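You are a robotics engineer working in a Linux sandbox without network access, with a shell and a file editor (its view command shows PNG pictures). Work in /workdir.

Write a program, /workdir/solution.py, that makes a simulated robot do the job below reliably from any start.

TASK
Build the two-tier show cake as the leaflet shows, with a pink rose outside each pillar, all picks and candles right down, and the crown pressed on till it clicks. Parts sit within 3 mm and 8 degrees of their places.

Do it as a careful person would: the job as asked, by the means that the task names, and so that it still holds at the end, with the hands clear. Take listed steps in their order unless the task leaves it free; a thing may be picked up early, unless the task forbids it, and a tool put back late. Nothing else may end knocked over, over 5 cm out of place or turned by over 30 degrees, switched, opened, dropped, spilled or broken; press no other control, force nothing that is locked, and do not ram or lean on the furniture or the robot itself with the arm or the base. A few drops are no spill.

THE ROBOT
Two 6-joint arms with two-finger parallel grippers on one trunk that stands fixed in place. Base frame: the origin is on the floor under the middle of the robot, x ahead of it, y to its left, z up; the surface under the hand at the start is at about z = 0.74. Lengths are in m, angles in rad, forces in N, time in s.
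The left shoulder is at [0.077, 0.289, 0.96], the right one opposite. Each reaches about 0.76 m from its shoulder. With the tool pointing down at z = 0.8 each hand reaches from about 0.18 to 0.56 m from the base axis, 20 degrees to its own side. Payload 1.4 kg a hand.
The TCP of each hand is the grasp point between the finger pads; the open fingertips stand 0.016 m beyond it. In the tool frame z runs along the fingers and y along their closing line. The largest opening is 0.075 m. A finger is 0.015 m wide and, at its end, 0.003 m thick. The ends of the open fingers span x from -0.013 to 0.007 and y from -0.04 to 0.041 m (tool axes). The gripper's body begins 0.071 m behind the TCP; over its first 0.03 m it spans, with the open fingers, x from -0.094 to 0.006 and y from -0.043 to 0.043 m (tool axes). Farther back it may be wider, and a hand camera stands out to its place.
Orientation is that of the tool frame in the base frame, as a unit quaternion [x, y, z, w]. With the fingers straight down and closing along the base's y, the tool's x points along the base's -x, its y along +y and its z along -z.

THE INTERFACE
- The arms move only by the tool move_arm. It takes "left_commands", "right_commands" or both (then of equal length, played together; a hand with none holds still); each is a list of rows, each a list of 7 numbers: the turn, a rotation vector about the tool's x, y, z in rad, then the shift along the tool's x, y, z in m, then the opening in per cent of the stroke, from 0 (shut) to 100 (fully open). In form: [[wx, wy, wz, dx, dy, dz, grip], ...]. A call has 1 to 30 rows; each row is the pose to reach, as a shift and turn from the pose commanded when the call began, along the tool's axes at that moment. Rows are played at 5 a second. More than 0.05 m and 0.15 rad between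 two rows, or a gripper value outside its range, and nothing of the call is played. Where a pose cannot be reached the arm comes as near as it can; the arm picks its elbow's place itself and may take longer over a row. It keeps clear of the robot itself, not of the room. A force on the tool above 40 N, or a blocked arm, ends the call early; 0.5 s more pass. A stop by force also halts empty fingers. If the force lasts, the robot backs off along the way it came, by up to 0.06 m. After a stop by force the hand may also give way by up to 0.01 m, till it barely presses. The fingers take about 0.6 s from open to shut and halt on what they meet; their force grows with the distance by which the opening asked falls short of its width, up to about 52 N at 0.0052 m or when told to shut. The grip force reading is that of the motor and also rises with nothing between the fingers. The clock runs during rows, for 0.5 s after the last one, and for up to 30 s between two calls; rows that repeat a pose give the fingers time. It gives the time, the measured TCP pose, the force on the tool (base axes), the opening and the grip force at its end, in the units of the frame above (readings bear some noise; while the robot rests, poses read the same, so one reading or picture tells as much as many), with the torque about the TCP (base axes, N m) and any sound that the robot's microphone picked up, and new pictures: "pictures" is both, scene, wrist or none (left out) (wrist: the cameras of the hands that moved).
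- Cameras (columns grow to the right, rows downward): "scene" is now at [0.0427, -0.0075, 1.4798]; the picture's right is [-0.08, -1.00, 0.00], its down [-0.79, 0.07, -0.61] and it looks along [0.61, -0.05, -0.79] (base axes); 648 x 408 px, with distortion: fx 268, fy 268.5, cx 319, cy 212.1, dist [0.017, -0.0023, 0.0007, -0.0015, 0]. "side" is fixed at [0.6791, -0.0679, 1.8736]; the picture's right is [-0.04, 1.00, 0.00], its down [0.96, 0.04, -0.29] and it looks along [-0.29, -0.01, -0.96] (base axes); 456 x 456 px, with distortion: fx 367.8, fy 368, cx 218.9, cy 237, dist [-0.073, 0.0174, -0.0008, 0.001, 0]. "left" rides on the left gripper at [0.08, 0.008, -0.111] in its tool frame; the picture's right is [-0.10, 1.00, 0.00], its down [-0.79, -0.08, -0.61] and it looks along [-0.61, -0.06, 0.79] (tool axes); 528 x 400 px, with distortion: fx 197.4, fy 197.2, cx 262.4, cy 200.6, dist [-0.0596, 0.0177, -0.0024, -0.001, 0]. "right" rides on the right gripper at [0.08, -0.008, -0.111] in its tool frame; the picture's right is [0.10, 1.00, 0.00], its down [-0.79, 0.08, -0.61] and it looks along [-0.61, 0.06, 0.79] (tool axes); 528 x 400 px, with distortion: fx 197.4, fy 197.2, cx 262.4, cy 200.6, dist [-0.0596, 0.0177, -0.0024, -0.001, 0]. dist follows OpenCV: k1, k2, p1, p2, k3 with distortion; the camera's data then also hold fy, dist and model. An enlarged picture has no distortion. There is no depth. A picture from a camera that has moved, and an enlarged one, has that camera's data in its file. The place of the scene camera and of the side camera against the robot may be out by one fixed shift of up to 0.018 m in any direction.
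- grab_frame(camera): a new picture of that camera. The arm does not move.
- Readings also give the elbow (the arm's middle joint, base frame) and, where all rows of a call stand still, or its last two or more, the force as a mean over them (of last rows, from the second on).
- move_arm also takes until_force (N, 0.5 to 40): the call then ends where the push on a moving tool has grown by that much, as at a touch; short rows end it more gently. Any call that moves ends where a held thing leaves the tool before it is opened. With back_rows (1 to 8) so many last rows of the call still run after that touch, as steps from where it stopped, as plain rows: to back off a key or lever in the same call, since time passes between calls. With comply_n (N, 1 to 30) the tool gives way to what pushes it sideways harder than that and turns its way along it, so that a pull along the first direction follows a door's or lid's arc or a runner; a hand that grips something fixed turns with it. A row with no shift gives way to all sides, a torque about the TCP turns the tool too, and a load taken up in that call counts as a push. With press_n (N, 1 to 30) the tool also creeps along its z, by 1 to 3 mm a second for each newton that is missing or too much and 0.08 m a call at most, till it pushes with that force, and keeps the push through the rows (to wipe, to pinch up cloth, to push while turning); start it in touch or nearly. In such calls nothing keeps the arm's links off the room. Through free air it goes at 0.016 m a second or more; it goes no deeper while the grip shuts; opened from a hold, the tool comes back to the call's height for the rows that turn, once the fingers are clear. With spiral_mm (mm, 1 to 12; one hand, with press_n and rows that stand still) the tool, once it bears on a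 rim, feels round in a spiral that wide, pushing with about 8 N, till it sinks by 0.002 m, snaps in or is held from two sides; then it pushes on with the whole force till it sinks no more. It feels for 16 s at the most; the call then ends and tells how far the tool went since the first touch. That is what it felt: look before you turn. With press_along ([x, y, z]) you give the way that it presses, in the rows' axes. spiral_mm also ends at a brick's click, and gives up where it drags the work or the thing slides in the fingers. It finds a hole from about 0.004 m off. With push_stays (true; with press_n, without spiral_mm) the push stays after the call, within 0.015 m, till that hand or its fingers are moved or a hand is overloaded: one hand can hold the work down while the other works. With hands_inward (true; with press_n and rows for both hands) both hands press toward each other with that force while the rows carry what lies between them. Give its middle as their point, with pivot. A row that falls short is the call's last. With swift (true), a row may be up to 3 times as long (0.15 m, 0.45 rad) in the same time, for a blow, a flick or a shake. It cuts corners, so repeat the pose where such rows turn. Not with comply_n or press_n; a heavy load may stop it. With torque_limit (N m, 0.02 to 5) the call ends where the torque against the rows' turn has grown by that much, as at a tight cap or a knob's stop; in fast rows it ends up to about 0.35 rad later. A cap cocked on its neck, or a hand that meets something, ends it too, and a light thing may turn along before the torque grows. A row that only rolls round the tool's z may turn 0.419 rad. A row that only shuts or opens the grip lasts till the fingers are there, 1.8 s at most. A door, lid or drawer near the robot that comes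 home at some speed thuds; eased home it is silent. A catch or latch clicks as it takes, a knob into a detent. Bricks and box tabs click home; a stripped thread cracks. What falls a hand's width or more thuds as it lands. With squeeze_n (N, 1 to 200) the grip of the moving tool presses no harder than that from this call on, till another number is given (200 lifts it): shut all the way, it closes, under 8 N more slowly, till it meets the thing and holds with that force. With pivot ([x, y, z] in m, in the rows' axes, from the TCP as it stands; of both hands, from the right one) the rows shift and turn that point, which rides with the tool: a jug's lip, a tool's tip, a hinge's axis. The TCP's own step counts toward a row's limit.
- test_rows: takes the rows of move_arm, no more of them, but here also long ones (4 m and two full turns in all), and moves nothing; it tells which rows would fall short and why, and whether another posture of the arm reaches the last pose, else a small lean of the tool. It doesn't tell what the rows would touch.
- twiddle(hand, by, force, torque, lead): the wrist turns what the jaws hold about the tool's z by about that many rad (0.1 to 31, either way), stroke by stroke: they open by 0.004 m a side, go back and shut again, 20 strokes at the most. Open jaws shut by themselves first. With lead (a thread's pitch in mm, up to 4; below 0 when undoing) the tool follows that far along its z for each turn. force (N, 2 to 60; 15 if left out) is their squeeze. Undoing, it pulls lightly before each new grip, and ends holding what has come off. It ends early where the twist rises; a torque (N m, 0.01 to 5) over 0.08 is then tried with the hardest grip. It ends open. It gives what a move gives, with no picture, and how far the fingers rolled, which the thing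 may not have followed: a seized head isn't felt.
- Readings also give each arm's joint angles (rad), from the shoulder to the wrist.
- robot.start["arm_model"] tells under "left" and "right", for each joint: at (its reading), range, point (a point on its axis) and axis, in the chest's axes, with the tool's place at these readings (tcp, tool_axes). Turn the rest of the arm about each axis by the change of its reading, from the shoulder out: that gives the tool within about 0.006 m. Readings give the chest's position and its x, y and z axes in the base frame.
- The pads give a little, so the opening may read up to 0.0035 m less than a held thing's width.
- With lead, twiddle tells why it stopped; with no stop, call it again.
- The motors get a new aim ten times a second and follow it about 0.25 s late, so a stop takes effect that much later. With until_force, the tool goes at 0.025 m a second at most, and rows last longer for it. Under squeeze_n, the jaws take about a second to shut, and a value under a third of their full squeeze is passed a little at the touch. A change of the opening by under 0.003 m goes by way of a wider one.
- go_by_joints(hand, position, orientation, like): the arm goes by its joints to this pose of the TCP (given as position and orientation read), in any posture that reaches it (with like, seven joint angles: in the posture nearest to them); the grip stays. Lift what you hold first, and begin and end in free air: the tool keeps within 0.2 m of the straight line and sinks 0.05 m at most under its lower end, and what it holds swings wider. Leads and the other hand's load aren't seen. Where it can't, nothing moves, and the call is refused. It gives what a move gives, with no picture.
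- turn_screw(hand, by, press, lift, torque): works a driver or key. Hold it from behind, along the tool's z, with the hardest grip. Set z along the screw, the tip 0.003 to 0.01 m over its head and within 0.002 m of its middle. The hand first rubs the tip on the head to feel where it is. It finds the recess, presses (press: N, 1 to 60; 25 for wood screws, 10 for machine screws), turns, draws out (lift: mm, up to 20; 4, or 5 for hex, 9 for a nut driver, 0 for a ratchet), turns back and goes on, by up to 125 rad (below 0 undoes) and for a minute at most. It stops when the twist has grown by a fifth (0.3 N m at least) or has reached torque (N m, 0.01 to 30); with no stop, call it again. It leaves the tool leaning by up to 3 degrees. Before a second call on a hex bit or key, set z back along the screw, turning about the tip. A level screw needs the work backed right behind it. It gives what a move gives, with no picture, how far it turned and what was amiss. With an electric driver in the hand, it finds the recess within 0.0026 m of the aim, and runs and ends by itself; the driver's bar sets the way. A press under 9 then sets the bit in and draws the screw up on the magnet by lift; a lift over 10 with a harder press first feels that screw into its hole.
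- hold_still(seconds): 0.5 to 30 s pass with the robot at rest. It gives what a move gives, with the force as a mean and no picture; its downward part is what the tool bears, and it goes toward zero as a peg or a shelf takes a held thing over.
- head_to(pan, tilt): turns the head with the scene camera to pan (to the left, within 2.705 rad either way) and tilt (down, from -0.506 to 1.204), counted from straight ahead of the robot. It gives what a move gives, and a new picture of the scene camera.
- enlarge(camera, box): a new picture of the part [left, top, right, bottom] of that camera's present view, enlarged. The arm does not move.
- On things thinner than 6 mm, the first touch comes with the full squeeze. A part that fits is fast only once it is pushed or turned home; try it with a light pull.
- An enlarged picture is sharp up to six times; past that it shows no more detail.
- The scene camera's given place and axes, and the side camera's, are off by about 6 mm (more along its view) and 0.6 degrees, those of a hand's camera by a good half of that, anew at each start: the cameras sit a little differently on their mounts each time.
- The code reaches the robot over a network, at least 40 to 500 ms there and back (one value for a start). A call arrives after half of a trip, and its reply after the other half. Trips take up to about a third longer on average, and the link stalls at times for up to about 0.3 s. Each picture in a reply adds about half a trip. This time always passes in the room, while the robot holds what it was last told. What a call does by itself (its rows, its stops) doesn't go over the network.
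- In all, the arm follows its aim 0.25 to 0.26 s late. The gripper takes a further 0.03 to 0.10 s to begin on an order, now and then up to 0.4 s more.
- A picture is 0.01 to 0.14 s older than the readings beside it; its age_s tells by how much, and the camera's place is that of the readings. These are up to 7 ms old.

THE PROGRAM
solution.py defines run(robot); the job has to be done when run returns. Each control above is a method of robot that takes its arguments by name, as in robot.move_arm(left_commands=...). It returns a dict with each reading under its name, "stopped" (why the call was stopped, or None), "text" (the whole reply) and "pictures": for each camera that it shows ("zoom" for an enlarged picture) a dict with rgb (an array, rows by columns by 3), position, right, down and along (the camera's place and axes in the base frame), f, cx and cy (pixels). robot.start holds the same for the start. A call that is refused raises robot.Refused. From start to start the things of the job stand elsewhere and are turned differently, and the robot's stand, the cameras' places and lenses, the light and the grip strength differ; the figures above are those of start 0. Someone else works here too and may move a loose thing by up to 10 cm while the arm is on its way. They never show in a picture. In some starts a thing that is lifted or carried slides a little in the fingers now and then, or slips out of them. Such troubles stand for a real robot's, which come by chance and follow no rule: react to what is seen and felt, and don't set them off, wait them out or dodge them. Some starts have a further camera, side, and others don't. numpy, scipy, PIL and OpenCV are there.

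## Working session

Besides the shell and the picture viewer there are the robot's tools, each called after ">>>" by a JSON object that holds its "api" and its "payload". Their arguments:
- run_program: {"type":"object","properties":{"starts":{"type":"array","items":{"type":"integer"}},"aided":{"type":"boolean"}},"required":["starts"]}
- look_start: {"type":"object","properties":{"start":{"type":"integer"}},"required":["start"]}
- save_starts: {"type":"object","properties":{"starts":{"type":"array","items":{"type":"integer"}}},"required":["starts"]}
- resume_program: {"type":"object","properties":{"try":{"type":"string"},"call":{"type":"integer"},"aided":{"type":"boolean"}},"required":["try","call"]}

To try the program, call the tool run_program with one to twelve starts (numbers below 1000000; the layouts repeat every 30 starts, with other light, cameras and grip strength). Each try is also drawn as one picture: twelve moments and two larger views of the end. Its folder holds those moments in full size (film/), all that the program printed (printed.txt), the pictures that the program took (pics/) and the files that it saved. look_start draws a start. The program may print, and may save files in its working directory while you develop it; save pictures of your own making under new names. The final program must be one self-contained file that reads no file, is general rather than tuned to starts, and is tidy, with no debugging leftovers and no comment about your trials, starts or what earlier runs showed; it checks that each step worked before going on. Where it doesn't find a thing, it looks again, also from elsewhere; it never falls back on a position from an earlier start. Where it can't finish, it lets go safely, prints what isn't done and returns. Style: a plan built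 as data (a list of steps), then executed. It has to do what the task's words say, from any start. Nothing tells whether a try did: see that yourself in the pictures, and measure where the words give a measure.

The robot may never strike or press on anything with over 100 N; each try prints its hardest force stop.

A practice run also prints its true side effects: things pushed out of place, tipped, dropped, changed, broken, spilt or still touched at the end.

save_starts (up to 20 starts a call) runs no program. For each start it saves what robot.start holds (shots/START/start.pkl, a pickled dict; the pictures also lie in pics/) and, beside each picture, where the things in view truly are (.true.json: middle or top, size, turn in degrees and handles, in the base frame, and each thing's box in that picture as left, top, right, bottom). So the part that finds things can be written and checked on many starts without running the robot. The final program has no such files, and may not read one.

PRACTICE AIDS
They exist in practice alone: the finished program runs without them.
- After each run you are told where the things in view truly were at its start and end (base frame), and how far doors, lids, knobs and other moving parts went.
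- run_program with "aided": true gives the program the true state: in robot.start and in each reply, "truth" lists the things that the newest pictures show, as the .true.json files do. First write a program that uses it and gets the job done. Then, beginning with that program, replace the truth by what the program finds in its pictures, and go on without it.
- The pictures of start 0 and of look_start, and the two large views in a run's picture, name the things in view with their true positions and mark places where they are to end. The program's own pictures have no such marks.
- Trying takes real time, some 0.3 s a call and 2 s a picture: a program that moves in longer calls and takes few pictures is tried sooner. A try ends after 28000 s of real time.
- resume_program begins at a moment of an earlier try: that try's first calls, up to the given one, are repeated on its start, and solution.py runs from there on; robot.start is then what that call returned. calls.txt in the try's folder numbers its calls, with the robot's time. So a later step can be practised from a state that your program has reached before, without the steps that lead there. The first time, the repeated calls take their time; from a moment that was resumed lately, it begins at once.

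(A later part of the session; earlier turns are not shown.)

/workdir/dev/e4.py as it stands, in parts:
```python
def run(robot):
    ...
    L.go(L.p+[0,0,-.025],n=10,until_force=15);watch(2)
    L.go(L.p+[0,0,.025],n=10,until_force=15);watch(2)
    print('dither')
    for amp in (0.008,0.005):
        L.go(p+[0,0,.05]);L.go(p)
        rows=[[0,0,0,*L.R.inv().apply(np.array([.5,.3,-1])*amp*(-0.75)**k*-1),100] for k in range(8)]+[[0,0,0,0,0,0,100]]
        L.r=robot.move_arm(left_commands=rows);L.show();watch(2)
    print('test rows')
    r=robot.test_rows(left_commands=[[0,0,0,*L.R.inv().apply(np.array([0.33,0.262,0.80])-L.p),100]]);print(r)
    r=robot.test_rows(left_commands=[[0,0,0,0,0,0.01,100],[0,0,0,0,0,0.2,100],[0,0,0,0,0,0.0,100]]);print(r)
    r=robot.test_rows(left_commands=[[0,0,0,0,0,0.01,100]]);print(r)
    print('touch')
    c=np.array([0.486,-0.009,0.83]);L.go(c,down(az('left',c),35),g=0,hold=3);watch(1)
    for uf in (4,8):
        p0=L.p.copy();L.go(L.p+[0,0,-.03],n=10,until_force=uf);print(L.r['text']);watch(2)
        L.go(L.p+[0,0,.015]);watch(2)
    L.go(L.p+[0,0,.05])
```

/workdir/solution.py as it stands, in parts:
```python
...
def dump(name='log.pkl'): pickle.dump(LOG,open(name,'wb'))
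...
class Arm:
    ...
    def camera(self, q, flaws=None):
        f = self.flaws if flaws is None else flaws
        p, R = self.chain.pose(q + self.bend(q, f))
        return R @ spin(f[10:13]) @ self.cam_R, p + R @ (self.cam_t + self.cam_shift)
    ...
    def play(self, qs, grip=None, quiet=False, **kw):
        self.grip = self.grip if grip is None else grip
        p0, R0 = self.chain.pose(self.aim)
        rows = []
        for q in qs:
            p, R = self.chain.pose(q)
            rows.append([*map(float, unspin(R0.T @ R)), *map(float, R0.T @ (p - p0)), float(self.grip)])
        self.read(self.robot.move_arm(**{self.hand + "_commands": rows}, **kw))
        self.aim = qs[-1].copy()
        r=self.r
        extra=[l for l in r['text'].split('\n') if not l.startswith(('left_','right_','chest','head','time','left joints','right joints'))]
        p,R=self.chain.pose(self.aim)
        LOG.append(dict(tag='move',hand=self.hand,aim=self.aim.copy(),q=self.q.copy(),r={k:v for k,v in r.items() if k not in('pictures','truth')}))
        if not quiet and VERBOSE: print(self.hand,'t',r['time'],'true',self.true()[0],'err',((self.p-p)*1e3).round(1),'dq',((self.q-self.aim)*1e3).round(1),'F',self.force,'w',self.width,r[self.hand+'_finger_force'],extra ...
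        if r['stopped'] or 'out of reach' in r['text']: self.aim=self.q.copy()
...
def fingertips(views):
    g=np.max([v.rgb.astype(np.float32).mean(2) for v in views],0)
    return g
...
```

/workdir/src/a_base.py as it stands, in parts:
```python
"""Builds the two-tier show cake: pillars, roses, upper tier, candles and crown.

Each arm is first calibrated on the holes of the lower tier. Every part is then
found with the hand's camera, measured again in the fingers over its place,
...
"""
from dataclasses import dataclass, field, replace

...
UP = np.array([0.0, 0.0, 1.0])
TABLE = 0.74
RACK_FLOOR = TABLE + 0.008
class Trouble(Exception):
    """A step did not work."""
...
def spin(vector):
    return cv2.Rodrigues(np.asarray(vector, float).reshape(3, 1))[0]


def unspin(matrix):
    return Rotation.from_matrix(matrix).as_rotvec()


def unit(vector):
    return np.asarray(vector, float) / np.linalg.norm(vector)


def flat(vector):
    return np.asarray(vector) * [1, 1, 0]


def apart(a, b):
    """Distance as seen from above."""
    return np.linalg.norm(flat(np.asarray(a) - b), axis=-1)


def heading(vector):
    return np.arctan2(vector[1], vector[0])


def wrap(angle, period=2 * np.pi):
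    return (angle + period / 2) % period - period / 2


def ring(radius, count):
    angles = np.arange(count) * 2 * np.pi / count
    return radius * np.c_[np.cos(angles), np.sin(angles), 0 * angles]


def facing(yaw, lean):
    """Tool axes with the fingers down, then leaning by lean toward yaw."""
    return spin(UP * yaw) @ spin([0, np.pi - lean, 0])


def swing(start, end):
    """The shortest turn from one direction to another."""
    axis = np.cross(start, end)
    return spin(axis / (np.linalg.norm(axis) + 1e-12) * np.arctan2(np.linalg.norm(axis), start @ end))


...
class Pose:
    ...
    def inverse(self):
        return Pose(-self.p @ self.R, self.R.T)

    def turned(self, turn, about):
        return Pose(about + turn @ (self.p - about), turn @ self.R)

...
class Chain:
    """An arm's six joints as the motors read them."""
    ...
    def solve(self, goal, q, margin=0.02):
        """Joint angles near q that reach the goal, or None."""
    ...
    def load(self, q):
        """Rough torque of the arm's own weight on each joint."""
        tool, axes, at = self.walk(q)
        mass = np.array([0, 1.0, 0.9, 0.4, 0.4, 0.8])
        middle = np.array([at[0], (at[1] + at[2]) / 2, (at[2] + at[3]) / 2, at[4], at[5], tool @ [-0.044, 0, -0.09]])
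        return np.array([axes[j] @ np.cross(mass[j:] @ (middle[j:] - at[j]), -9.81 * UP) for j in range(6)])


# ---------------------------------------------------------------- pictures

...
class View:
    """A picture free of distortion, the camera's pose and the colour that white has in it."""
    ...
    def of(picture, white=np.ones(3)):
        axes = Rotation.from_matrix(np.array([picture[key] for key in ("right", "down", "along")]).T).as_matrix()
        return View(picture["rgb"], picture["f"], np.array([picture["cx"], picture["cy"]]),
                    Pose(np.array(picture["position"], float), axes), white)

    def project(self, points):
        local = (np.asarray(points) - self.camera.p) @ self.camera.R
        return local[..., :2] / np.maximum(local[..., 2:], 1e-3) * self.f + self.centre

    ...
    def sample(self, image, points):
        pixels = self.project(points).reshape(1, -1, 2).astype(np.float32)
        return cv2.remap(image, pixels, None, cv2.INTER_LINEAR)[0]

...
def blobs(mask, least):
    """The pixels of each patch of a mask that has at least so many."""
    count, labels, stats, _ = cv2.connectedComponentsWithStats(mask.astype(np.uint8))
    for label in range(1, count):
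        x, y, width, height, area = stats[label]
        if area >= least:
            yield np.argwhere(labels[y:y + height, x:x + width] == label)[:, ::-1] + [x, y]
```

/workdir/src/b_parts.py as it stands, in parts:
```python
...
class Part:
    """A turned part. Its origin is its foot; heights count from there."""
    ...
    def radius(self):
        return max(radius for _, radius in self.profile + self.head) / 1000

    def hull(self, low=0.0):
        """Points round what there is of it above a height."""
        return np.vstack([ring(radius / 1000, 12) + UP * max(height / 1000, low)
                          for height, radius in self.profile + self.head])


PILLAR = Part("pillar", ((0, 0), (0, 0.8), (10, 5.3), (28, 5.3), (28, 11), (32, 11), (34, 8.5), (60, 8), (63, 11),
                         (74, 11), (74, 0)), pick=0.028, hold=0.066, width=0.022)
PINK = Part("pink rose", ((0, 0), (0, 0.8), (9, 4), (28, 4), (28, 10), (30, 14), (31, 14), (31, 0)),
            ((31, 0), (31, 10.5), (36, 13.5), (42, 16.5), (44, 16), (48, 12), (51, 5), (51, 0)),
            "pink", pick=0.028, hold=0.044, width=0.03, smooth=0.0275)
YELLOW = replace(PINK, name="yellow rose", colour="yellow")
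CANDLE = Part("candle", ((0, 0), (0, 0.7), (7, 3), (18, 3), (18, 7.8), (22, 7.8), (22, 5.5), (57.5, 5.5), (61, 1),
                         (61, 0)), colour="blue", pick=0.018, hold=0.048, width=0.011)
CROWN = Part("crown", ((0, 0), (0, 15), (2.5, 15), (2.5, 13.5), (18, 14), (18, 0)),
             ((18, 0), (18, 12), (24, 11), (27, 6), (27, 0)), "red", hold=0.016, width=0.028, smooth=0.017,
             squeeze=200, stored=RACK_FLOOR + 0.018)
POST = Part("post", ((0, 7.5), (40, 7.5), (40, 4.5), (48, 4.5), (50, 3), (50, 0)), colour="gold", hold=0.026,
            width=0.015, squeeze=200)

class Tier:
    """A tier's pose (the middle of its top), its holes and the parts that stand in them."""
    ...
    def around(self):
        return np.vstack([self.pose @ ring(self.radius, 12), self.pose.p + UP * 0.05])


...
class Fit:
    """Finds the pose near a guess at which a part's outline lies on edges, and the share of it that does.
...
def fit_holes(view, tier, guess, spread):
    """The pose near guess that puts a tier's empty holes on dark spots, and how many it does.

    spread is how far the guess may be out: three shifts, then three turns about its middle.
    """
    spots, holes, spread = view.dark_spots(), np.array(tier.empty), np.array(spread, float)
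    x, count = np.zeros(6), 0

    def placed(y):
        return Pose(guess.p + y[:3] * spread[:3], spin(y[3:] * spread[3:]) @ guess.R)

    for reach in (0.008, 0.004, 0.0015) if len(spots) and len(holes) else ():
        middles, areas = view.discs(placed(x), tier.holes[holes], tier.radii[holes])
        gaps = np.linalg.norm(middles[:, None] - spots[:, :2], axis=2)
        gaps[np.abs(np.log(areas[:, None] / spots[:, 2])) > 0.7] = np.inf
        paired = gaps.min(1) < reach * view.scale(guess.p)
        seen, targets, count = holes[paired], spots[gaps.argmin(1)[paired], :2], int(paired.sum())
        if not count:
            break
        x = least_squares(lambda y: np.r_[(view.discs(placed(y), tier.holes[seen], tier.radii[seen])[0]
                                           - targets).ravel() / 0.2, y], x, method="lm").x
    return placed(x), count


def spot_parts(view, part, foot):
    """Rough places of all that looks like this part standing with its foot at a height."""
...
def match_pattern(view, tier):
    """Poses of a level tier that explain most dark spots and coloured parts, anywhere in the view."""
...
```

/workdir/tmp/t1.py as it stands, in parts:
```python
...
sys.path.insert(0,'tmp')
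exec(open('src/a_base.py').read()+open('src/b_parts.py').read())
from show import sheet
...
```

View /workdir/tmp/a.png

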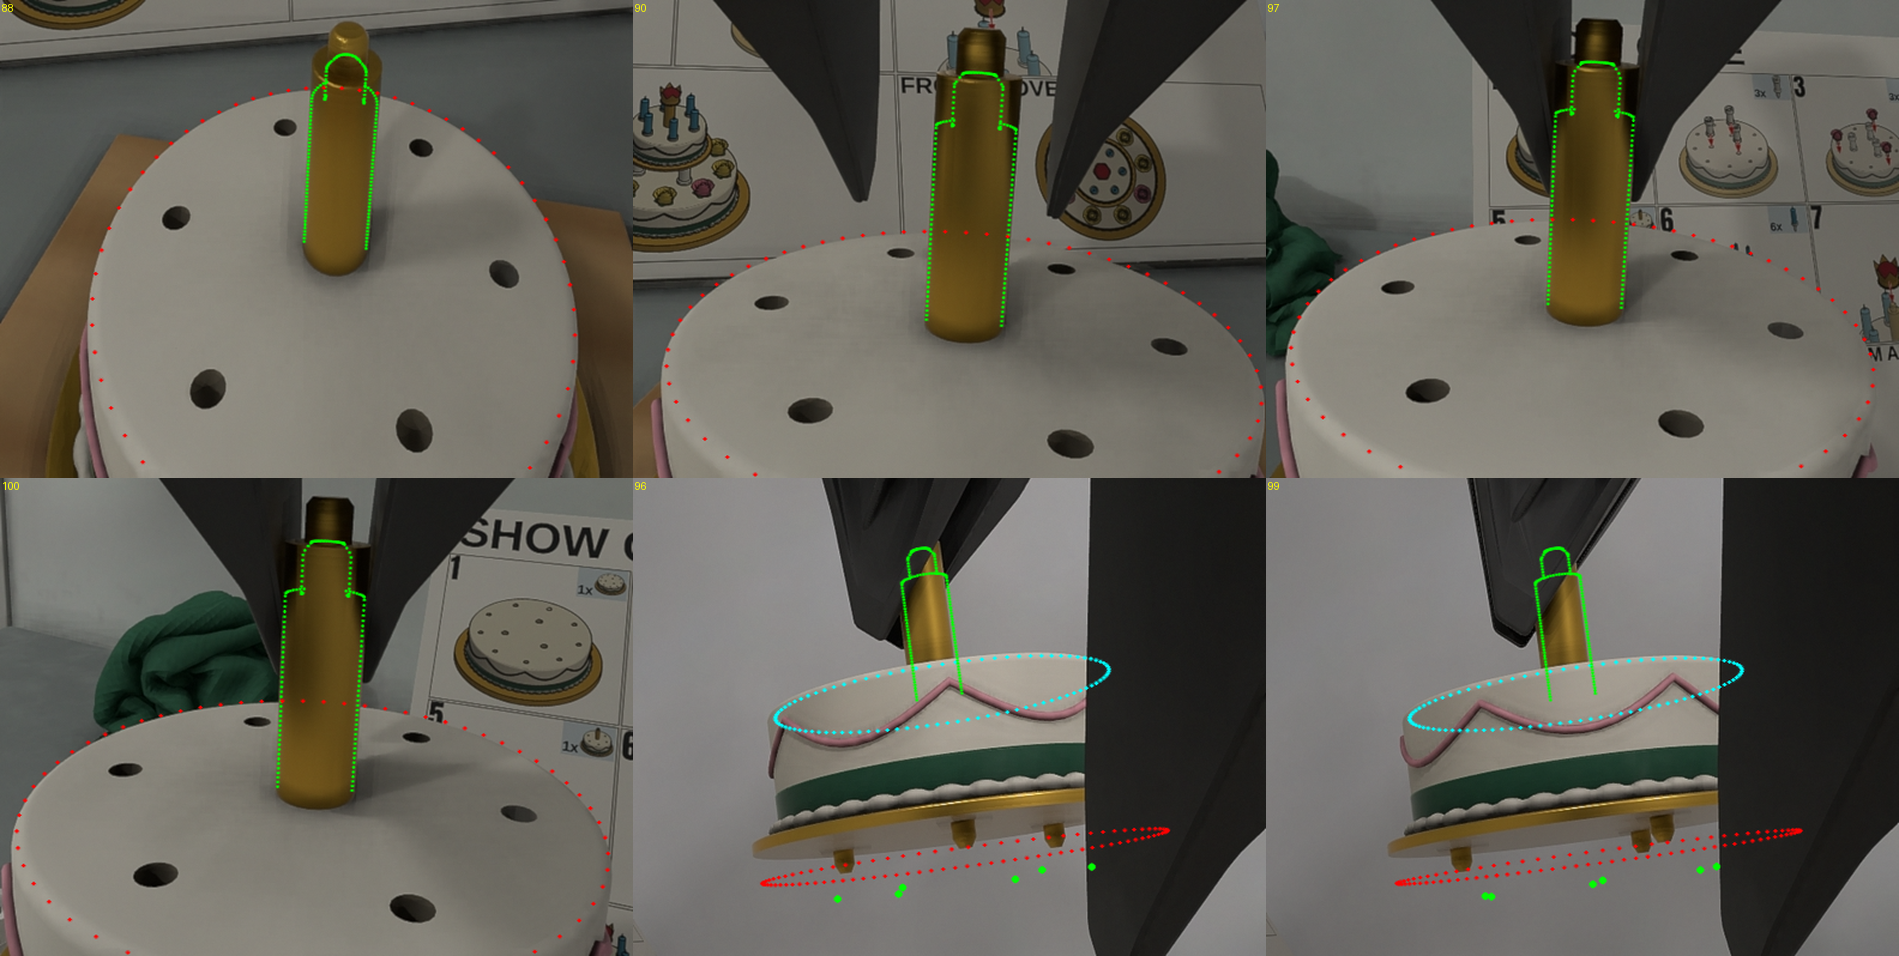

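```bash
cd /workdir; python3 - <<'EOF'
s=open('src/b_parts.py').read()
s=s.replace('''POST = Part("post", ((0, 7.5), (40, 7.5), (40, 4.5), (48, 4.5), (50, 3), (50, 0)), colour="gold", hold=0.026,
            width=0.015, squeeze=200)''','''POST = Part("post", ((0, 0), (0, 7.5), (49, 7.5), (49, 4), (56.5, 4), (58, 2.8), (58, 0)), colour="gold", hold=0.03,
            width=0.015, squeeze=200, stored=RACK_FLOOR + 0.054)
STUD = 0.009                                        # length of the post's top that goes into the crown
PEGS = ring(0.042, 6) @ spin(UP * np.pi / 6).T      # between the candle holes; every second one is there
PLATE, PEG = 0.046, 0.008                           # the upper tier's plate below its top; a peg's length''')
s=s.replace("for reach in (0.008, 0.004, 0.0015) if","for reach in (0.012, 0.007, 0.004, 0.002) if")
s=s.replace('''    x, count = np.zeros(6), 0

    def placed(y):''','''    x, seen = np.zeros(6), []

    def placed(y):''').replace('''        seen, targets, count = holes[paired], spots[gaps.argmin(1)[paired], :2], int(paired.sum())
        if not count:''','''        seen, targets = holes[paired], spots[gaps.argmin(1)[paired], :2]
        if not len(seen):''').replace("return placed(x), count","return placed(x), list(seen)").replace("on dark spots, and how many it does","on dark spots, and the holes that it does")
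open('src/b_parts.py','w').write(s)
EOF
cat > src/c_arm.py <<'EOF'


# ---------------------------------------------------------------- the arms

STROKE = 0.075
GRIP = np.array([0.0, 0.0, 0.006])          # where a part's axis crosses the pads, in the tool's frame
FINGERTIP = np.array([0.005, 0.0012, 0.016])
FINGER = ((0.016, -0.009, 0.002), (0.0, -0.012, 0.004), (-0.015, -0.022, 0.007), (-0.029, -0.036, 0.013),
          (-0.045, -0.055, 0.02), (-0.06, -0.075, 0.027))   # z, the back edge's x, thickness


class Stopped(Trouble):
    """A move was cut short."""


class Arm:
    """One arm, moved and read in true poses: its joints' offsets and sag are found by calibration."""

    def __init__(self, robot, hand):
        self.robot, self.hand, self.side = robot, hand, 1 if hand == "left" else -1
        self.chain = Chain(robot.start, hand)
        self.flaws = np.zeros(13)       # six joint offsets, four joints' give, the camera's turn
        self.heard = ""
        self.read(robot.start)
        self.aim, self.opening = self.q, self.width
        self.lens = View.of(robot.start["pictures"][hand])
        self.mount = self.chain.pose(self.q).inverse() @ self.lens.camera
        self.lens_shift = np.zeros(3)

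    def read(self, reply):
        hand = self.hand
        self.q = np.array(reply[hand + "_joint angles"])[Chain.JOINTS]
        self.settle_on(Pose(np.array(reply[hand + "_position"]),
                            Rotation.from_quat(reply[hand + "_orientation"]).as_matrix()))
        self.width = reply[hand + "_gripper_width"]

    def settle_on(self, reading):
        """Takes the joint angles from a tool pose, which is read more finely than they are."""
        q = self.chain.solve(reading, self.q, margin=-0.05)
        self.q = self.q if q is None else q

    def bend(self, q, flaws):
        return flaws[:6] + np.r_[0, flaws[6:10], 0] * self.chain.load(q)

    def true(self, q, flaws=None):
        return self.chain.pose(q + self.bend(q, self.flaws if flaws is None else flaws))

    def eye(self, flaws=None):
        """The camera's pose in the tool's frame."""
        flaws = self.flaws if flaws is None else flaws
        return Pose(self.mount.p + self.lens_shift, spin(flaws[10:]) @ self.mount.R)

    @property
    def tool(self):
        return self.true(self.q)

    @property
    def goal(self):
        return self.true(self.aim)

    def azimuth(self, point):
        return heading(point - self.chain.points[0])

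    def outward(self, point):
        return unit(flat(point - self.chain.points[0]))

    def joints(self, pose, near=None):
        q = self.chain.solve(pose, self.aim if near is None else near)
        if q is None:
            raise Trouble("a place is out of reach")
        return q - self.bend(q - self.bend(q, self.flaws), self.flaws)

    def reaches(self, pose, spare=0.006):
        return self.chain.solve(pose + spare * self.outward(pose.p), self.aim, margin=0.08) is not None

    def allows(self, *poses):
        """Whether the robot itself finds these poses in reach and clear of its body."""
        text = self.robot.test_rows(**{self.hand + "_commands": self.rows([self.joints(pose) for pose in poses])})["text"]
        return "fall short" not in text

    def above(self, pose, height):
        """The pose raised to a height, and drawn in as far as that needs."""
        raised = pose + UP * max(0, height - pose.p[2])
        for inward in np.arange(0, 0.15, 0.004):
            if self.reaches(raised + -inward * self.outward(pose.p)):
                return raised + -inward * self.outward(pose.p)
        raise Trouble("a place is out of reach")

    def shape(self, opening):
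        """Points on the fingers and the camera, in the tool's frame."""
        fingers = [[x, side * (opening / 2 + out), z] for z, back, thick in FINGER for side in (-1, 1)
                   for x in np.linspace(back, 0.006, 4) for out in (0, thick)]
        cube = [[x, y, z] for x in (-0.014, 0, 0.014) for y in (-0.014, 0, 0.014) for z in (-0.026, -0.013, 0)]
        return np.vstack([fingers, self.eye() @ cube])

    def rows(self, path):
        start, grip = self.chain.pose(self.aim).inverse(), float(np.clip(100 * self.opening / STROKE, 0, 100))
        poses = [start @ self.chain.pose(q) for q in path]
        return [[*map(float, unspin(pose.R)), *map(float, pose.p), grip] for pose in poses]

    def play(self, path, **options):
        for first in range(0, len(path), 30):
            part = path[first:first + 30]
            reply = self.robot.move_arm(**{self.hand + "_commands": self.rows(part)}, **options)
            self.read(reply)
            self.aim, self.heard = part[-1], self.heard + reply["text"]
            if reply["stopped"] or "out of reach" in reply["text"]:
                self.aim = self.q
                raise Stopped(reply["stopped"] or "a place is out of reach")

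    def line(self, start, pose, step):
        """Joint angles along the straight way from start to a true pose."""
        end = self.joints(pose, start)
        first, last, path = self.chain.pose(start), self.chain.pose(end), [start]
        turn = unspin(last.R @ first.R.T)
        count = int(max(np.linalg.norm(last.p - first.p) / step, np.linalg.norm(turn) / 0.1)) + 1
        for share in np.arange(1, count) / count:
            q = self.chain.solve(Pose(first.p + share * (last.p - first.p), spin(share * turn) @ first.R), path[-1])
            path.append(start + share * (end - start) if q is None else q)
        return path[1:] + [end]

    def sweep(self, start, pose):
        """Joint angles along the way on which all joints turn evenly."""
        end = self.joints(pose, start)
        first, last = self.chain.pose(start), self.chain.pose(end)
        count = int(max(np.linalg.norm(last.p - first.p) / 0.028, np.abs(end - start).max() / 0.09,
                        np.linalg.norm(unspin(last.R @ first.R.T)) / 0.09)) + 1
        return [start + (end - start) * share for share in np.arange(1, count + 1) / count]

    def go(self, *poses, step=0.02, **options):
        """Goes straight through the poses and comes to rest."""
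        path = [self.aim]
        for pose in poses:
            path += self.line(path[-1], pose, step)
        self.play(path[1:] + path[-1:], **options)

    def travel(self, pose, height):
        """Goes to a pose by way of a height."""
        path = self.line(self.aim, self.above(self.goal, height), 0.025)
        path += self.sweep(path[-1], self.above(pose, height))
        path += self.line(path[-1], pose, 0.02)
        self.play(path + path[-1:] * 2)

    def steer(self, pose, hop=0.0, step=0.015):
        """Brings the tool to a pose nearby, allowing for how far it trails its command.

        The hop makes it arrive from above, so that the joints' friction is as it was.
        """
        tool, goal = self.tool, self.goal
        target = Pose(goal.p + pose.p - tool.p, pose.R @ tool.R.T @ goal.R)
        self.go(*([target + UP * hop] if hop else []), target, step=step)

    def set_fingers(self, opening, **options):
        self.opening = opening
        self.play([self.aim] * 4, **options)

    def look(self, points=None, pad=8, box=None):
        """An enlarged picture of these points."""
        box = box or replace(self.lens, camera=self.tool @ self.eye()).box(points, pad)
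        view = View.of(self.robot.enlarge(camera=self.hand, box=box)["pictures"]["zoom"], self.lens.white)
        self.settle_on(view.camera @ self.mount.inverse())
        return replace(view, camera=self.tool @ self.eye())

    def find_fingertips(self):
        """Finds where the camera sits against the open fingers, seen over something white."""
        tips = np.array([FINGERTIP * [1, side, 1] + [0, side * self.width / 2, 0] for side in (-1, 1)])
        view = self.look(self.tool @ tips, pad=22)
        grey = cv2.GaussianBlur(view.rgb.astype(np.float32).mean(2), (0, 0), 0.7)
        scale, found = view.scale(self.tool @ tips[0]), []
        for pixels in blobs(grey < np.percentile(grey, [2, 60]).mean(), least=1000):
            top = pixels[:, 1].min()
            if top > 0 and pixels[:, 1].max() == len(grey) - 1:
                found.append([pixels[pixels[:, 1] < top + 0.0012 * scale, 0].mean(), top - 0.5])
        if len(found) != 2:
            return False
        fit = least_squares(lambda shift: (replace(view, camera=self.eye() + shift).project(tips) - sorted(found)).ravel(),
                            np.zeros(3))
        if np.linalg.norm(fit.x) > 0.015 or np.abs(fit.fun).max() > 0.001 * scale:
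            return False
        self.lens_shift = self.lens_shift + fit.x
        return True

    def calibrate(self, sightings, guess):
        """Fits the flaws to sightings (joint angles, a level tier's pose in the camera's frame) of one tier.

        Returns the tier's pose and each sighting's misfit, in units of what is to be expected.
        """
        spread = np.r_[[0.02] * 6, [0.001] * 4, [0.005] * 3, 0.012, 0.012, 0.1, [0.002] * len(sightings)]
        usual = np.r_[[0] * 6, [0.0012] * 3, [0] * (len(spread) - 9)]

        def tier(x):
            return Pose(guess.p + [x[13], x[14], 0], spin(UP * x[15]) @ guess.R)

        def misfit(y):
            x, errors = usual + y * spread, []
            for (q, seen), play in zip(sightings, x[16:]):
                pose = self.true(q + np.eye(6)[0] * play, x[:13]) @ self.eye(x[:13]) @ seen
                errors += [(pose.p - tier(x).p) / 0.0004, unspin(pose.R @ tier(x).R.T) / 0.0015]
            return np.r_[np.ravel(errors), y]

        fit = least_squares(misfit, np.zeros(len(spread)), method="lm", ftol=1e-4)
        x = usual + fit.x * spread
        self.flaws = x[:13]
        return tier(x), np.sqrt((fit.fun[:6 * len(sightings)].reshape(-1, 6) ** 2).mean(1))
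EOF
cat > src/d_job.py <<'EOF'


# ---------------------------------------------------------------- the job

RISE = 0.045        # a part is measured from this far above the place where it is taken
HOVER = 0.010       # gap under a pick's tip while it is lined up with its hole
PLAY = 0.016        # how much wider than a part the fingers open


def clearance(points, columns):
    """The least gap between points and upright columns (x, y, top, radius)."""
    if not len(columns):
        return 1.0
    beside = apart(points[:, None], columns[:, :3]) - columns[:, 3]
    return np.maximum(beside, points[:, None, 2] - columns[:, 2]).min()


def gripping(part, foot, R):
    """The tool's pose that takes a part standing at foot."""
    return Pose(foot + UP * part.hold - R @ GRIP, R)


def upright(foot, tool):
    """The pose of a standing part, with its x axis pointing away from the hand."""
    return Pose(foot, spin(UP * (heading(tool.R[:, 1]) - np.pi / 2)))


class Job:
    def __init__(self, robot):
        self.robot = robot
        self.arms = {hand: Arm(robot, hand) for hand in ("left", "right")}
        self.lower = Tier("lower tier", np.vstack([ring(0.042, 3), ring(0.085, 9)]), [0.0059] * 3 + [0.0044] * 9,
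                          2 * np.pi / 3, 0.105, TABLE + 0.066)
        self.upper = Tier("upper tier", ring(0.04, 6), [0.0034] * 6, np.pi / 3, 0.058, POST.stored)
        self.stock = {part: [] for part in (PILLAR, PINK, YELLOW, CANDLE, CROWN)}
        self.head = None

    # ---- what stands where

    def columns(self, beside=None):
        """All that stands up, but for what stands at one place, as rows of x, y, top and radius."""
        things = [(foot, part) for part, feet in self.stock.items() for foot in feet]
        tiers = [tier for tier in (self.lower, self.upper) if tier.pose]
        things += [(tier.seat(hole, part), part) for tier in tiers for hole, part in tier.parts.items()]
        things += [(self.upper.pose.p, POST)] if self.upper.pose else []
        rows = [[*foot + UP * part.length, part.radius] for foot, part in things
                if beside is None or apart(foot, beside) > 0.015 or abs(foot[2] - beside[2]) > 0.04]
        return np.array(rows + [[*tier.pose.p, tier.radius] for tier in tiers]).reshape(-1, 4)

    def ceiling(self, start, end, below):
        """The height at which the tool passes from start to end with something reaching so far below it."""
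        columns, way = self.columns(), np.linspace(start, end, 20)
        near = (apart(way[:, None], columns[:, :3]) - columns[:, 3]).min(0) < 0.11
        return np.max(columns[near, 2], initial=RACK_FLOOR + PILLAR.length) + below + 0.018

    def fly(self, arm, pose, below=0.02):
        arm.travel(pose, self.ceiling(arm.goal.p, pose.p, below))

    def park(self, arm):
        arm.travel(Pose(np.array([0.2, 0.43 * arm.side, 1.0]), facing(0, 0)), 1.0)

    # ---- looking

    def head_views(self, places, radius):
        for place in places:
            box = self.head.box(np.array([*place[:2], TABLE + 0.05]) + ring(radius, 8), 0)
            yield View.of(self.robot.enlarge(camera="scene", box=box)["pictures"]["zoom"], self.head.white)

    def whiteness(self, view, tier):
        colour = np.median(view.sample(view.rgb, tier.pose @ ring(tier.radius * 0.55, 40)), 0) + 1.0
        return colour / colour.mean()

    def survey(self):
        """Clears the head's view and finds the tiers and the parts roughly."""
        for arm in self.arms.values():
            self.park(arm)
        for pan, tilt in ((0.0, 1.0), (0.15, 0.9), (-0.15, 1.1)):
            self.head = View.of(self.robot.head_to(pan=pan, tilt=tilt)["pictures"]["scene"])
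            views = list(self.head_views([(0.47, y) for y in (0, 0.28, -0.28)], 0.2))
            for view in views:
                for tier in (self.lower, self.upper):
                    for pose in match_pattern(view, tier)[:1]:
                        pose, seen = fit_holes(view, tier, pose, [0.01, 0.01, 0.001, 0.02, 0.02, 0.1])
                        if len(seen) >= len(tier.holes) - 1 and not tier.pose:
                            tier.pose = Pose(pose.p, spin(UP * pose.yaw))
                            self.head = replace(self.head, white=self.whiteness(view, tier))
            if self.lower.pose and self.upper.pose:
                break
        else:
            raise Trouble("the tiers are not to be seen")
        for view in views:
            self.take_stock(replace(view, white=self.head.white), (PINK, YELLOW, CANDLE, CROWN))

    def take_stock(self, view, parts):
        """Adds the parts that a view shows standing in a rack."""
        wood = view.colour("wood")
        for part in parts:
            for foot in spot_parts(view, part, part.stored):
                ground = view.sample(wood, foot + UP * part.pick + ring(part.radius + 0.008, 24)).mean()
                known = [place for feet in self.stock.values() for place in feet]
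                if ground < 0.25 or min(apart(foot, place) for place in known + [foot + 1]) < 0.025:
                    continue
                guess = upright(foot, Pose(foot, facing(heading(foot - view.camera.p), 0)))
                fit = Fit(view, part, guess, [0.005, 0.004, 0.0005, 0.01, 0.01], part.pick)
                if fit.share > 0.5:
                    self.stock[part].append(fit.pose.p)

    def calibrate(self, hand):
        """Looks at the lower tier's holes from many postures, and at the fingertips."""
        arm, tier, sightings, tips = self.arms[hand], self.lower, [], False
        self.park(self.arms["left" if hand == "right" else "right"])
        arm.opening = STROKE
        for back, up, aside, yaw, lean in ((0.12, 0.10, 0, 0, 10), (0.085, 0.055, 0, 0, 18), (0.085, 0.06, 0, 0.6, 22),
                                           (0.085, 0.06, 0, -0.6, 22), (0.0, 0.07, 0, 0, 45), (0.04, 0.13, 0, 0, 35),
                                           (0.22, 0.09, 0, 0, 30), (0.10, 0.11, 0.4, 0, 38), (0.22, 0.11, 0.4, 0, 25)):
            place = tier.pose.p - back * arm.outward(tier.pose.p) + UP * up
            pose = Pose(place, facing(arm.azimuth(place) + yaw, np.radians(lean)))
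            pose = arm.above(pose.turned(spin(UP * aside * arm.side), arm.chain.points[0]), 0)
            arm.travel(pose, self.ceiling(arm.goal.p, pose.p, 0.03))
            view = arm.look(tier.around(), pad=10 if sightings else 40)
            for pose in match_pattern(view, tier)[:1]:
                turn = wrap(pose.yaw - tier.pose.yaw, tier.period)
                pose, seen = fit_holes(view, tier, Pose(pose.p, spin(UP * turn) @ tier.pose.R), [0.02] * 3 + [0.1] * 3)
                if len(seen) >= 6:
                    sightings.append((arm.q, view.camera.inverse() @ pose))
                    if len(sightings) == 1:
                        arm.lens = replace(arm.lens, white=self.whiteness(view, replace_pose(tier, pose)))
            tips = tips or (back < 0.1 and arm.find_fingertips())
            if sightings:
                pose, misfit = arm.calibrate(sightings, tier.pose)
        tier.pose = pose
        print(hand, "calibrated", len(sightings), tips, misfit.round(1), np.degrees(arm.flaws[:6]).round(2), (arm.flaws[6:10]*1e3).round(2), arm.lens_shift, pose.p)

    def inspect_rack(self, hand, parts):
        """Finds the parts in a rack afresh with a hand's camera."""
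        arm = self.arms[hand]
        middle = np.mean([foot for part in parts for foot in self.stock[part]], 0)
        for part in parts:
            self.stock[part] = []
        for shift in (0.0, 0.06):
            place = flat(middle + (shift - 0.02) * arm.outward(middle)) + UP * 0.95
            self.fly(arm, arm.above(Pose(place, facing(arm.azimuth(place), 0.1)), 0))
            self.take_stock(arm.look(middle + UP * 0.04 + ring(0.13, 8) + shift * arm.outward(middle)), parts)
        print({p.name: np.round(f, 4)[:, :2].tolist() if f else f for p, f in self.stock.items()})

    def check_tier(self, arm, tier):
        """Confirms in a picture that a tier is where it was, and corrects its pose by the holes."""
        view = arm.look(tier.around())
        pose, seen = fit_holes(view, tier, tier.pose, [0.003, 0.003, 0.0003, 0.002, 0.002, 0.015])
        print("   tier", seen, len(tier.empty), ((pose.p - tier.pose.p) * 1e3).round(1))
        if not seen:
            raise Trouble("the %s is not where it was" % tier.name)
        tier.pose = Pose(flat(pose.p) + UP * tier.level, spin(UP * pose.yaw) @ spin(-UP * tier.pose.yaw) @ tier.pose.R)

    # ---- planning

    def stances(self, arm, part, foot, lean, rise):
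        """Costs and tool axes for working on a part at foot, the best first."""
        columns, shape, options = self.columns(beside=foot), arm.shape(part.width + PLAY), []
        target = foot + UP * part.pick
        for yaw in np.radians(np.arange(-60, 61, 10)):
            tool = gripping(part, foot, facing(arm.azimuth(foot) + yaw, lean))
            gap = clearance(tool @ shape, columns)
            sight = min(clearance(np.linspace(target, tool @ arm.eye().p + UP * lift, 30)[4:], columns[columns[:, 3] < 0.03])
                        for lift in (0, rise))
            if gap > 0.001:
                cost = (yaw / 0.7) ** 2 + (max(0, 0.009 - gap) / 0.003) ** 2 + min(max(0, 0.012 - sight) / 0.003, 5)
                options.append((cost, tool))
        for cost, tool in sorted(options, key=lambda option: option[0]):
            if arm.reaches(tool) and arm.reaches(tool + UP * rise):
                yield cost, tool

    def plan(self, arm, part, source, seat):
        """Tool poses that take a part at source and hold it at its seat with the same lean."""
        rise, options = part.pick + HOVER + 0.012, []
        for lean in np.radians(np.arange(24, 53, 4)):
            ends = next(self.stances(arm, part, seat, lean, rise), None)
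            starts = list(islice(self.stances(arm, part, source, lean, RISE), 8)) if ends else []
            options += [(cost + ends[0] + ((lean - 0.5) / 0.2) ** 2, tool, ends[1]) for cost, tool in starts]
        for cost, take, put in sorted(options, key=lambda option: option[0]):
            if arm.allows(take + UP * RISE, take):
                print("   plan", round(cost, 1), np.degrees([np.pi - take.tilt, wrap(heading(take.axis) - arm.azimuth(source)), wrap(heading(put.axis) - arm.azimuth(seat))]).round())
                return take, put
        raise Trouble("there is no way to reach the %s and its place" % part.name)

    # ---- handling

    def measure(self, arm, part, guess, spread, low, also=()):
        view = arm.look(np.vstack([guess @ part.hull(low), *also]), pad=12)
        return Fit(view, part, guess, spread, low)

    def take(self, arm, part, foot, R):
        """Takes a part that stands near foot and lifts it clear. Returns its pose in the tool's frame."""
        arm.opening = part.width + PLAY
        self.fly(arm, gripping(part, foot, R) + UP * RISE)
        fit = self.measure(arm, part, upright(foot, arm.tool), [0.005, 0.005, 0.0003, 0.01, 0.01], part.pick)
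        print("   above", round(fit.share, 2), fit.pose.p, ((fit.pose.p - foot) * 1e3).round(1))
        if fit.share < 0.45:
            raise Trouble("the %s is not where it was" % part.name)
        foot = flat(fit.pose.p) + UP * foot[2]
        arm.steer(gripping(part, foot, R) + UP * 0.02, step=0.01)
        arm.steer(gripping(part, foot, R), step=0.01)
        for last in (False, False, False, True):
            fit = self.measure(arm, part, upright(foot, arm.tool), [0.001, 0.002, 0.0007, 0.01, 0.01], part.pick)
            error = (gripping(part, fit.pose.p, R).p - arm.tool.p) @ fit.pose.R
            print("   at", round(fit.share, 2), ((fit.pose.p - foot) @ fit.pose.R * 1e3).round(1), "err", (error * 1e3).round(1))
            if fit.share < 0.4:
                raise Trouble("the %s is not between the fingers" % part.name)
            foot = flat(fit.pose.p) + UP * foot[2]
            if last or (np.abs(error) < [0.002, 0.0008, 0.002]).all():
                break
            arm.steer(gripping(part, foot, R), hop=0.01)
        held = arm.tool.inverse() @ upright(foot, arm.tool)
        arm.set_fingers(0, squeeze_n=part.squeeze)
        self.check_grip(arm, part)
        arm.go(arm.goal + UP * (part.pick + 0.02), step=0.008)
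        self.check_grip(arm, part)
        return Pose(held.p * [1, 0, 1], held.R)

    def check_grip(self, arm, part):
        if not part.width - 0.005 < arm.width < part.width + 0.003:
            raise Trouble("the %s is not in the fingers" % part.name)

    def line_up(self, arm, part, held, tier, hole):
        """Brings the held part upright, with its tip just over the hole. Returns its pose in the tool's frame."""
        for attempt in range(5):
            mouth = tier.pose @ tier.holes[hole]
            fit = self.measure(arm, part, arm.tool @ held, [0.0015, 0.0007, 0.0007, 0.035, 0.035], 0,
                               also=[mouth + ring(0.012, 8)])
            pose, seen = fit_holes(fit.view, tier, tier.pose, [0.003, 0.003, 0.0002, 0.001, 0.001, 0.01])
            mouth = pose @ tier.holes[hole]
            error = mouth + UP * HOVER - fit.pose.p
            d = (arm.tool @ held).inverse() @ fit.pose
            print("   hover", round(fit.share, 2), hole in seen, "moved", (d.p * 1e3).round(1), np.degrees(unspin(d.R)[:2]).round(1), "tilt", np.degrees(fit.pose.tilt).round(1), "err", (error @ fit.pose.R * 1e3).round(1))
            if fit.share < 0.4:
                raise Trouble("the %s is not to be seen in the fingers" % part.name)
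            held = arm.tool.inverse() @ fit.pose
            if apart(error, 0) < 0.001 + 0.0002 * attempt and fit.pose.tilt < 0.05 + 0.01 * attempt:
                break
            target = arm.tool.turned(swing(fit.pose.axis, UP), fit.pose.p) + error
            if fit.pose.tilt < 0.035 or not arm.reaches(target + UP * 0.01):
                target = arm.tool + error
            arm.steer(target, hop=0.01)
        return held, mouth

    def insert(self, arm, part, held, tier, hole, R):
        def height():
            return (arm.tool @ held).p[2] - tier.level

        def hovering():
            foot = tier.pose @ tier.holes[hole] + UP * HOVER
            return Pose(foot - R @ held.p, R)

        over = self.ceiling(arm.goal.p, hovering().p, part.hold)
        arm.travel(arm.above(hovering(), max(over, hovering().p[2] + 0.015)), over)
        self.check_grip(arm, part)
        self.check_tier(arm, tier)
        arm.go(arm.above(hovering(), hovering().p[2] + 0.012), hovering() + -0.002 * UP, step=0.012)
        for _ in range(4):
            held, mouth = self.line_up(arm, part, held, tier, hole)
            start = arm.goal
            arm.steer(arm.tool + -UP * (height() + 0.009), step=0.004)
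            print("   tip at", round(height() * 1e3, 1))
            if height() < -0.005:
                arm.steer(arm.tool + -UP * (height() + part.pick + 0.003), step=0.005)
                print("   tip at", round(height() * 1e3, 1), "off", (((arm.tool @ held).p - mouth) @ (arm.tool @ held).R * 1e3).round(1))
                if height() < 0.006 - part.pick:
                    break
            arm.go(start + UP * 0.012, start, step=0.008)
        else:
            raise Trouble("the %s does not go into its hole" % part.name)
        arm.set_fingers(part.width + PLAY)
        tier.parts[hole] = part
        seat = mouth - UP * part.pick
        fit = self.measure(arm, part, upright(seat, arm.tool), [0.0007, 0.0015, 0.003, 0.02, 0.02], part.pick)
        print("   seated", round(fit.share, 2), ((fit.pose.p - seat) @ fit.pose.R * 1e3).round(1))
        arm.go(arm.goal + UP * 0.04, step=0.012)

    def set_parts(self, hand, part, tier, holes):
        arm, tier = self.arms[hand], getattr(self, tier)
        base = arm.chain.points[0]
        for hole in sorted(holes, key=lambda hole: -apart(tier.seat(hole, part), base)):
            self.stock[part].sort(key=lambda foot: apart(foot, base))
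            foot = self.stock[part][-1]
            print(part.name, hole, foot, "t", self.robot.now)
            take, put = self.plan(arm, part, foot, tier.seat(hole, part))
            held = self.take(arm, part, foot, take.R)
            self.stock[part].pop()
            self.insert(arm, part, held, tier, hole, put.R)


def replace_pose(tier, pose):
    import copy
    tier = copy.copy(tier)
    tier.pose = pose
    return tier


PLAN = [
    ("look over the table", Job.survey, ()),
    ("calibrate the right arm", Job.calibrate, ("right",)),
    ("find the candles", Job.inspect_rack, ("right", (CANDLE, CROWN))),
    ("calibrate the left arm", Job.calibrate, ("left",)),
    ("find the roses", Job.inspect_rack, ("left", (PINK, YELLOW, PILLAR))),
    ("pillars", Job.set_parts, ("left", PILLAR, "lower", (0, 1, 2))),
    ("pink roses", Job.set_parts, ("left", PINK, "lower", (3, 6, 9))),
    ("yellow roses", Job.set_parts, ("left", YELLOW, "lower", (4, 5, 7, 8, 10, 11))),
]


def run(robot):
    job = Job(robot)
    for done, (name, step, arguments) in enumerate(PLAN):
        step(job, *arguments)
EOF
sed -i 's/^from dataclasses import dataclass, field, replace/from dataclasses import dataclass, field, replace\nfrom itertools import islice/' src/a_base.py
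cat > src/z_hook.py <<'EOF'


# ======== development hook (not part of the final program)
import pickle as _pk, traceback as _tb, sys as _sys, time as _time
np.set_printoptions(precision=4, suppress=True, linewidth=200)
_LOG = []
class _Robot:
    def __init__(s, r): s.r = r; s.start = r.start; s.Refused = r.Refused; s.now = 0; s.n = 0; s.truth = None
    def __getattr__(s, k):
        f = getattr(s.r, k)
        def g(**kw):
            r = f(**kw); s.n += 1; s.now = r.get('time', s.now) or s.now; s.truth = r.get('truth', s.truth)
            extra = [l for l in r['text'].split('\n') if not l.startswith(('left_', 'right_', 'chest', 'head', 'time', 'left joints', 'right joints'))]
            if k == 'move_arm':
                _LOG.append(dict(tag='move', n=s.n, kw=kw, r={a: b for a, b in r.items() if a != 'pictures'}))
                if extra or r['stopped']: print('   !!', s.n, s.now, r['stopped'], extra)
            if k == 'test_rows' and 'fall short' in r['text']: print('   test', r['text'][:150].replace('\n', ' '))
            if k == 'enlarge' and kw['camera'] == 'scene':
                _LOG.append(dict(tag='scene', n=s.n, view=_pack(View.of(r['pictures']['zoom'])), truth=r.get('truth')))
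            return r
        return g
def _pack(v): return dict(png=cv2.imencode('.jpg', v.rgb, [cv2.IMWRITE_JPEG_QUALITY, 97, cv2.IMWRITE_JPEG_SAMPLING_FACTOR, cv2.IMWRITE_JPEG_SAMPLING_FACTOR_444])[1], f=v.f, c=v.centre, p=v.camera.p, R=v.camera.R, white=v.white)
_look = Arm.look
def _look2(s, *a, **k):
    v = _look(s, *a, **k); f = _sys._getframe(1); tag = f.f_code.co_name
    if tag == 'measure': tag = f.f_back.f_code.co_name
    _LOG.append(dict(tag=tag, n=s.robot.n, hand=s.hand, view=_pack(v), tool=(s.tool.p, s.tool.R), q=s.q, width=s.width, truth=s.robot.truth, fits=[]))
    return v
Arm.look = _look2
_fit = Fit.__init__
def _fit2(s, view, part, guess, spread, low=-1.0):
    _fit(s, view, part, guess, spread, low)
    for e in _LOG[::-1]:
        if 'view' in e and np.array_equal(e['view']['c'], view.centre):
            e.setdefault('fits', []).append(dict(part=part.name, guess=(guess.p, guess.R), spread=spread, low=low, pose=(s.pose.p, s.pose.R), share=s.share)); e['view']['white'] = view.white; break
Fit.__init__ = _fit2
_run = run
def run(robot):
    r = _Robot(robot); t0 = _time.process_time()
    try: _run(r)
    except Exception: print(_tb.format_exc()[-1500:])
    finally:
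        _pk.dump(_LOG, open('log.pkl', 'wb')); print('cpu', round(_time.process_time() - t0))
        print('\n'.join(['.'] * 0))
EOF
cat > mk.sh <<'EOF'
#!/bin/bash
cd /workdir; cat src/a_base.py src/b_parts.py src/c_arm.py src/d_job.py > final.py; cat final.py src/z_hook.py $1 > solution.py; python3 -c "import ast;ast.parse(open('solution.py').read())"
EOF
chmod +x mk.sh; ./mk.sh
```

```text
(no output)
```

>>> {"api": "run_program", "payload": {"starts": [0], "aided": true}}

```text
start 0: the program ran to its end; ended at 118 s after 72 calls; force stops 0; side effects: cake pillar is still touched; picture: runs/014_start0/film.png
truly, at the start (base frame, m): lower cake tier middle [0.486, -0.009, 0.773], turned -91.0 degrees; pink sugar rose middle [0.358, 0.32, 0.774], turned -82.0 degrees; yellow sugar rose middle [0.367, 0.262, 0.774], turned -82.0 degrees; yellow sugar rose middle [0.375, 0.205, 0.774], turned -82.0 degrees; pink sugar rose middle [0.416, 0.328, 0.774], turned -82.0 degrees; yellow sugar rose middle [0.424, 0.27, 0.774], turned -82.0 degrees; yellow sugar rose middle [0.432, 0.213, 0.774], turned -82.0 degrees; pink sugar rose middle [0.473, 0.336, 0.774], turned -82.0 degrees; yellow sugar rose middle [0.481, 0.279, 0.774], turned -82.0 degrees; yellow sugar rose middle [0.49, 0.221, 0.774], turned -82.0 degrees; cake pillar middle [0.531, 0.344, 0.785], turned -82.0 degrees; cake pillar middle [0.539, 0.287, 0.785], turned -82.0 degrees; cake pillar middle [0.547, 0.229, 0.785], turned -82.0 degrees; upper cake tier middle [0.51, -0.355, 0.804], turned -100.0 degrees; blue cake candle middle [0.364, -0.263, 0.778], turned -100.0 degrees; blue cake candle middle [0.357, -0.307, 0.778], turned -100.0 degrees
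truly, at the end (base frame, m): lower cake tier middle [0.486, -0.009, 0.773], turned -91.0 degrees; pink sugar rose middle [0.358, 0.32, 0.774], turned -82.0 degrees; yellow sugar rose middle [0.367, 0.262, 0.774], turned -82.0 degrees; yellow sugar rose middle [0.375, 0.205, 0.774], turned -82.0 degrees; pink sugar rose middle [0.416, 0.328, 0.774], turned -82.0 degrees; yellow sugar rose middle [0.424, 0.27, 0.774], turned -82.0 degrees; yellow sugar rose middle [0.432, 0.213, 0.774], turned -82.0 degrees; pink sugar rose middle [0.473, 0.336, 0.774], turned -82.0 degrees; yellow sugar rose middle [0.481, 0.279, 0.774], turned -82.0 degrees; yellow sugar rose middle [0.49, 0.221, 0.774], turned -82.0 degrees; cake pillar middle [0.531, 0.344, 0.785], turned -82.0 degrees; cake pillar middle [0.539, 0.287, 0.785], turned -82.0 degrees; cake pillar middle [0.527, -0.009, 0.846], turned -98.0 degrees; upper cake tier middle [0.51, -0.355, 0.804], turned -100.0 degrees; blue cake candle middle [0.364, -0.263, 0.778], turned -100.0 degrees; blue cake candle middle [0.357, -0.307, 0.778], turned -100.0 degrees
right calibrated 9 True [1.2 0.9 1.1 0.9 1.6 0.6 1.7 1.5 1.7] [ 0.47 -1.4  -1.08  2.2   0.92  1.61] [1.55 1.66 3.45 0.22] [0.0042 0.0005 0.0031] [ 0.4843 -0.006   0.8117]
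{'pillar': [], 'pink rose': [[0.4699, 0.3475], [0.4124, 0.3396], [0.3544, 0.3312]], 'yellow rose': [[0.4867, 0.231], [0.4292, 0.2229], [0.371, 0.2146], [0.478, 0.2892], [0.4203, 0.281], [0.3627, 0.2729]], 'candle': [[0.3484, -0.3516], [0.3561, -0.307], [0.3635, -0.2624], [0.3976, -0.3598], [0.4051, -0.315], [0.4122, -0.2704]], 'crown': []}
left calibrated 9 True [1.3 0.5 0.7 0.6 1.5 1.1 2.1 2.  1.7] [-0.5  -0.99 -0.94  2.27 -1.89 -0.65] [1.48 0.76 2.74 0.12] [0.0004 0.0015 0.0003] [ 0.4836 -0.0127  0.8117]
{'pillar': [[0.5297, 0.3437], [0.5375, 0.2849], [0.545, 0.2266]], 'pink rose': [[0.3559, 0.3193], [0.4143, 0.3273], [0.4728, 0.3355]], 'yellow rose': [[0.3637, 0.2604], [0.3718, 0.2019], [0.4224, 0.2686], [0.4301, 0.2106], [0.4803, 0.277], [0.4883, 0.2187]], 'candle': [[0.3484, -0.3516], [0.3561, -0.307], [0.3635, -0.2624], [0.3976, -0.3598], [0.4051, -0.315], [0.4122, -0.2704]], 'crown': []}
pillar 1 [0.545  0.2266 0.748 ] t 95.6
   plan 0.1 [ 28. -10.   0.]
   above 0.54 [0.5462 0.2243 0.7485] [ 1.1 -2.3  0.5]
   at 0.69 [-0.7  0.6  2.5] err [-1.5  0.8  2. ]
   at 0.7 [-0.6  0.6  2.5] err [0.  0.6 3.9]
   at 0.72 [0.6 0.3 2.7] err [1.6 0.9 4.5]
   at 0.75 [-0.5  0.3  2.9] err [-2.1  0.3  1.7]
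   tier [np.int64(0), np.int64(1), np.int64(3), np.int64(4), np.int64(5), np.int64(6), np.int64(7)] 12 [-1.2  0.4 -0.6]
   hover 0.34 False moved [ 5.5 -0.8  0.9] [-0.1 -2.5] tilt 1.9 err [-1.1  1.5 10.2]
Traceback (most recent call last):
  File "solution.py", line 1059, in run
    try: _run(r)
         ~~~~^^^
  File "solution.py", line 1019, in run
    step(job, *arguments)
    ~~~~^^^^^^^^^^^^^^^^^
  File "solution.py", line 994, in set_parts
    self.insert(arm, part, held, tier, hole, put.R)
    ~~~~~~~~~~~^^^^^^^^^^^^^^^^^^^^^^^^^^^^^^^^^^^^
  File "solution.py", line 965, in insert
    held, mouth = self.line_up(arm, part, held, tier, hole)
                  ~~~~~~~~~~~~^^^^^^^^^^^^^^^^^^^^^^^^^^^^^
  File "solution.py", line 941, in line_up
    raise Trouble("the %s is not to be seen in the fingers" % part.name)
<run_path>.Trouble: the pillar is not to be seen in the fingers

cpu 14
```

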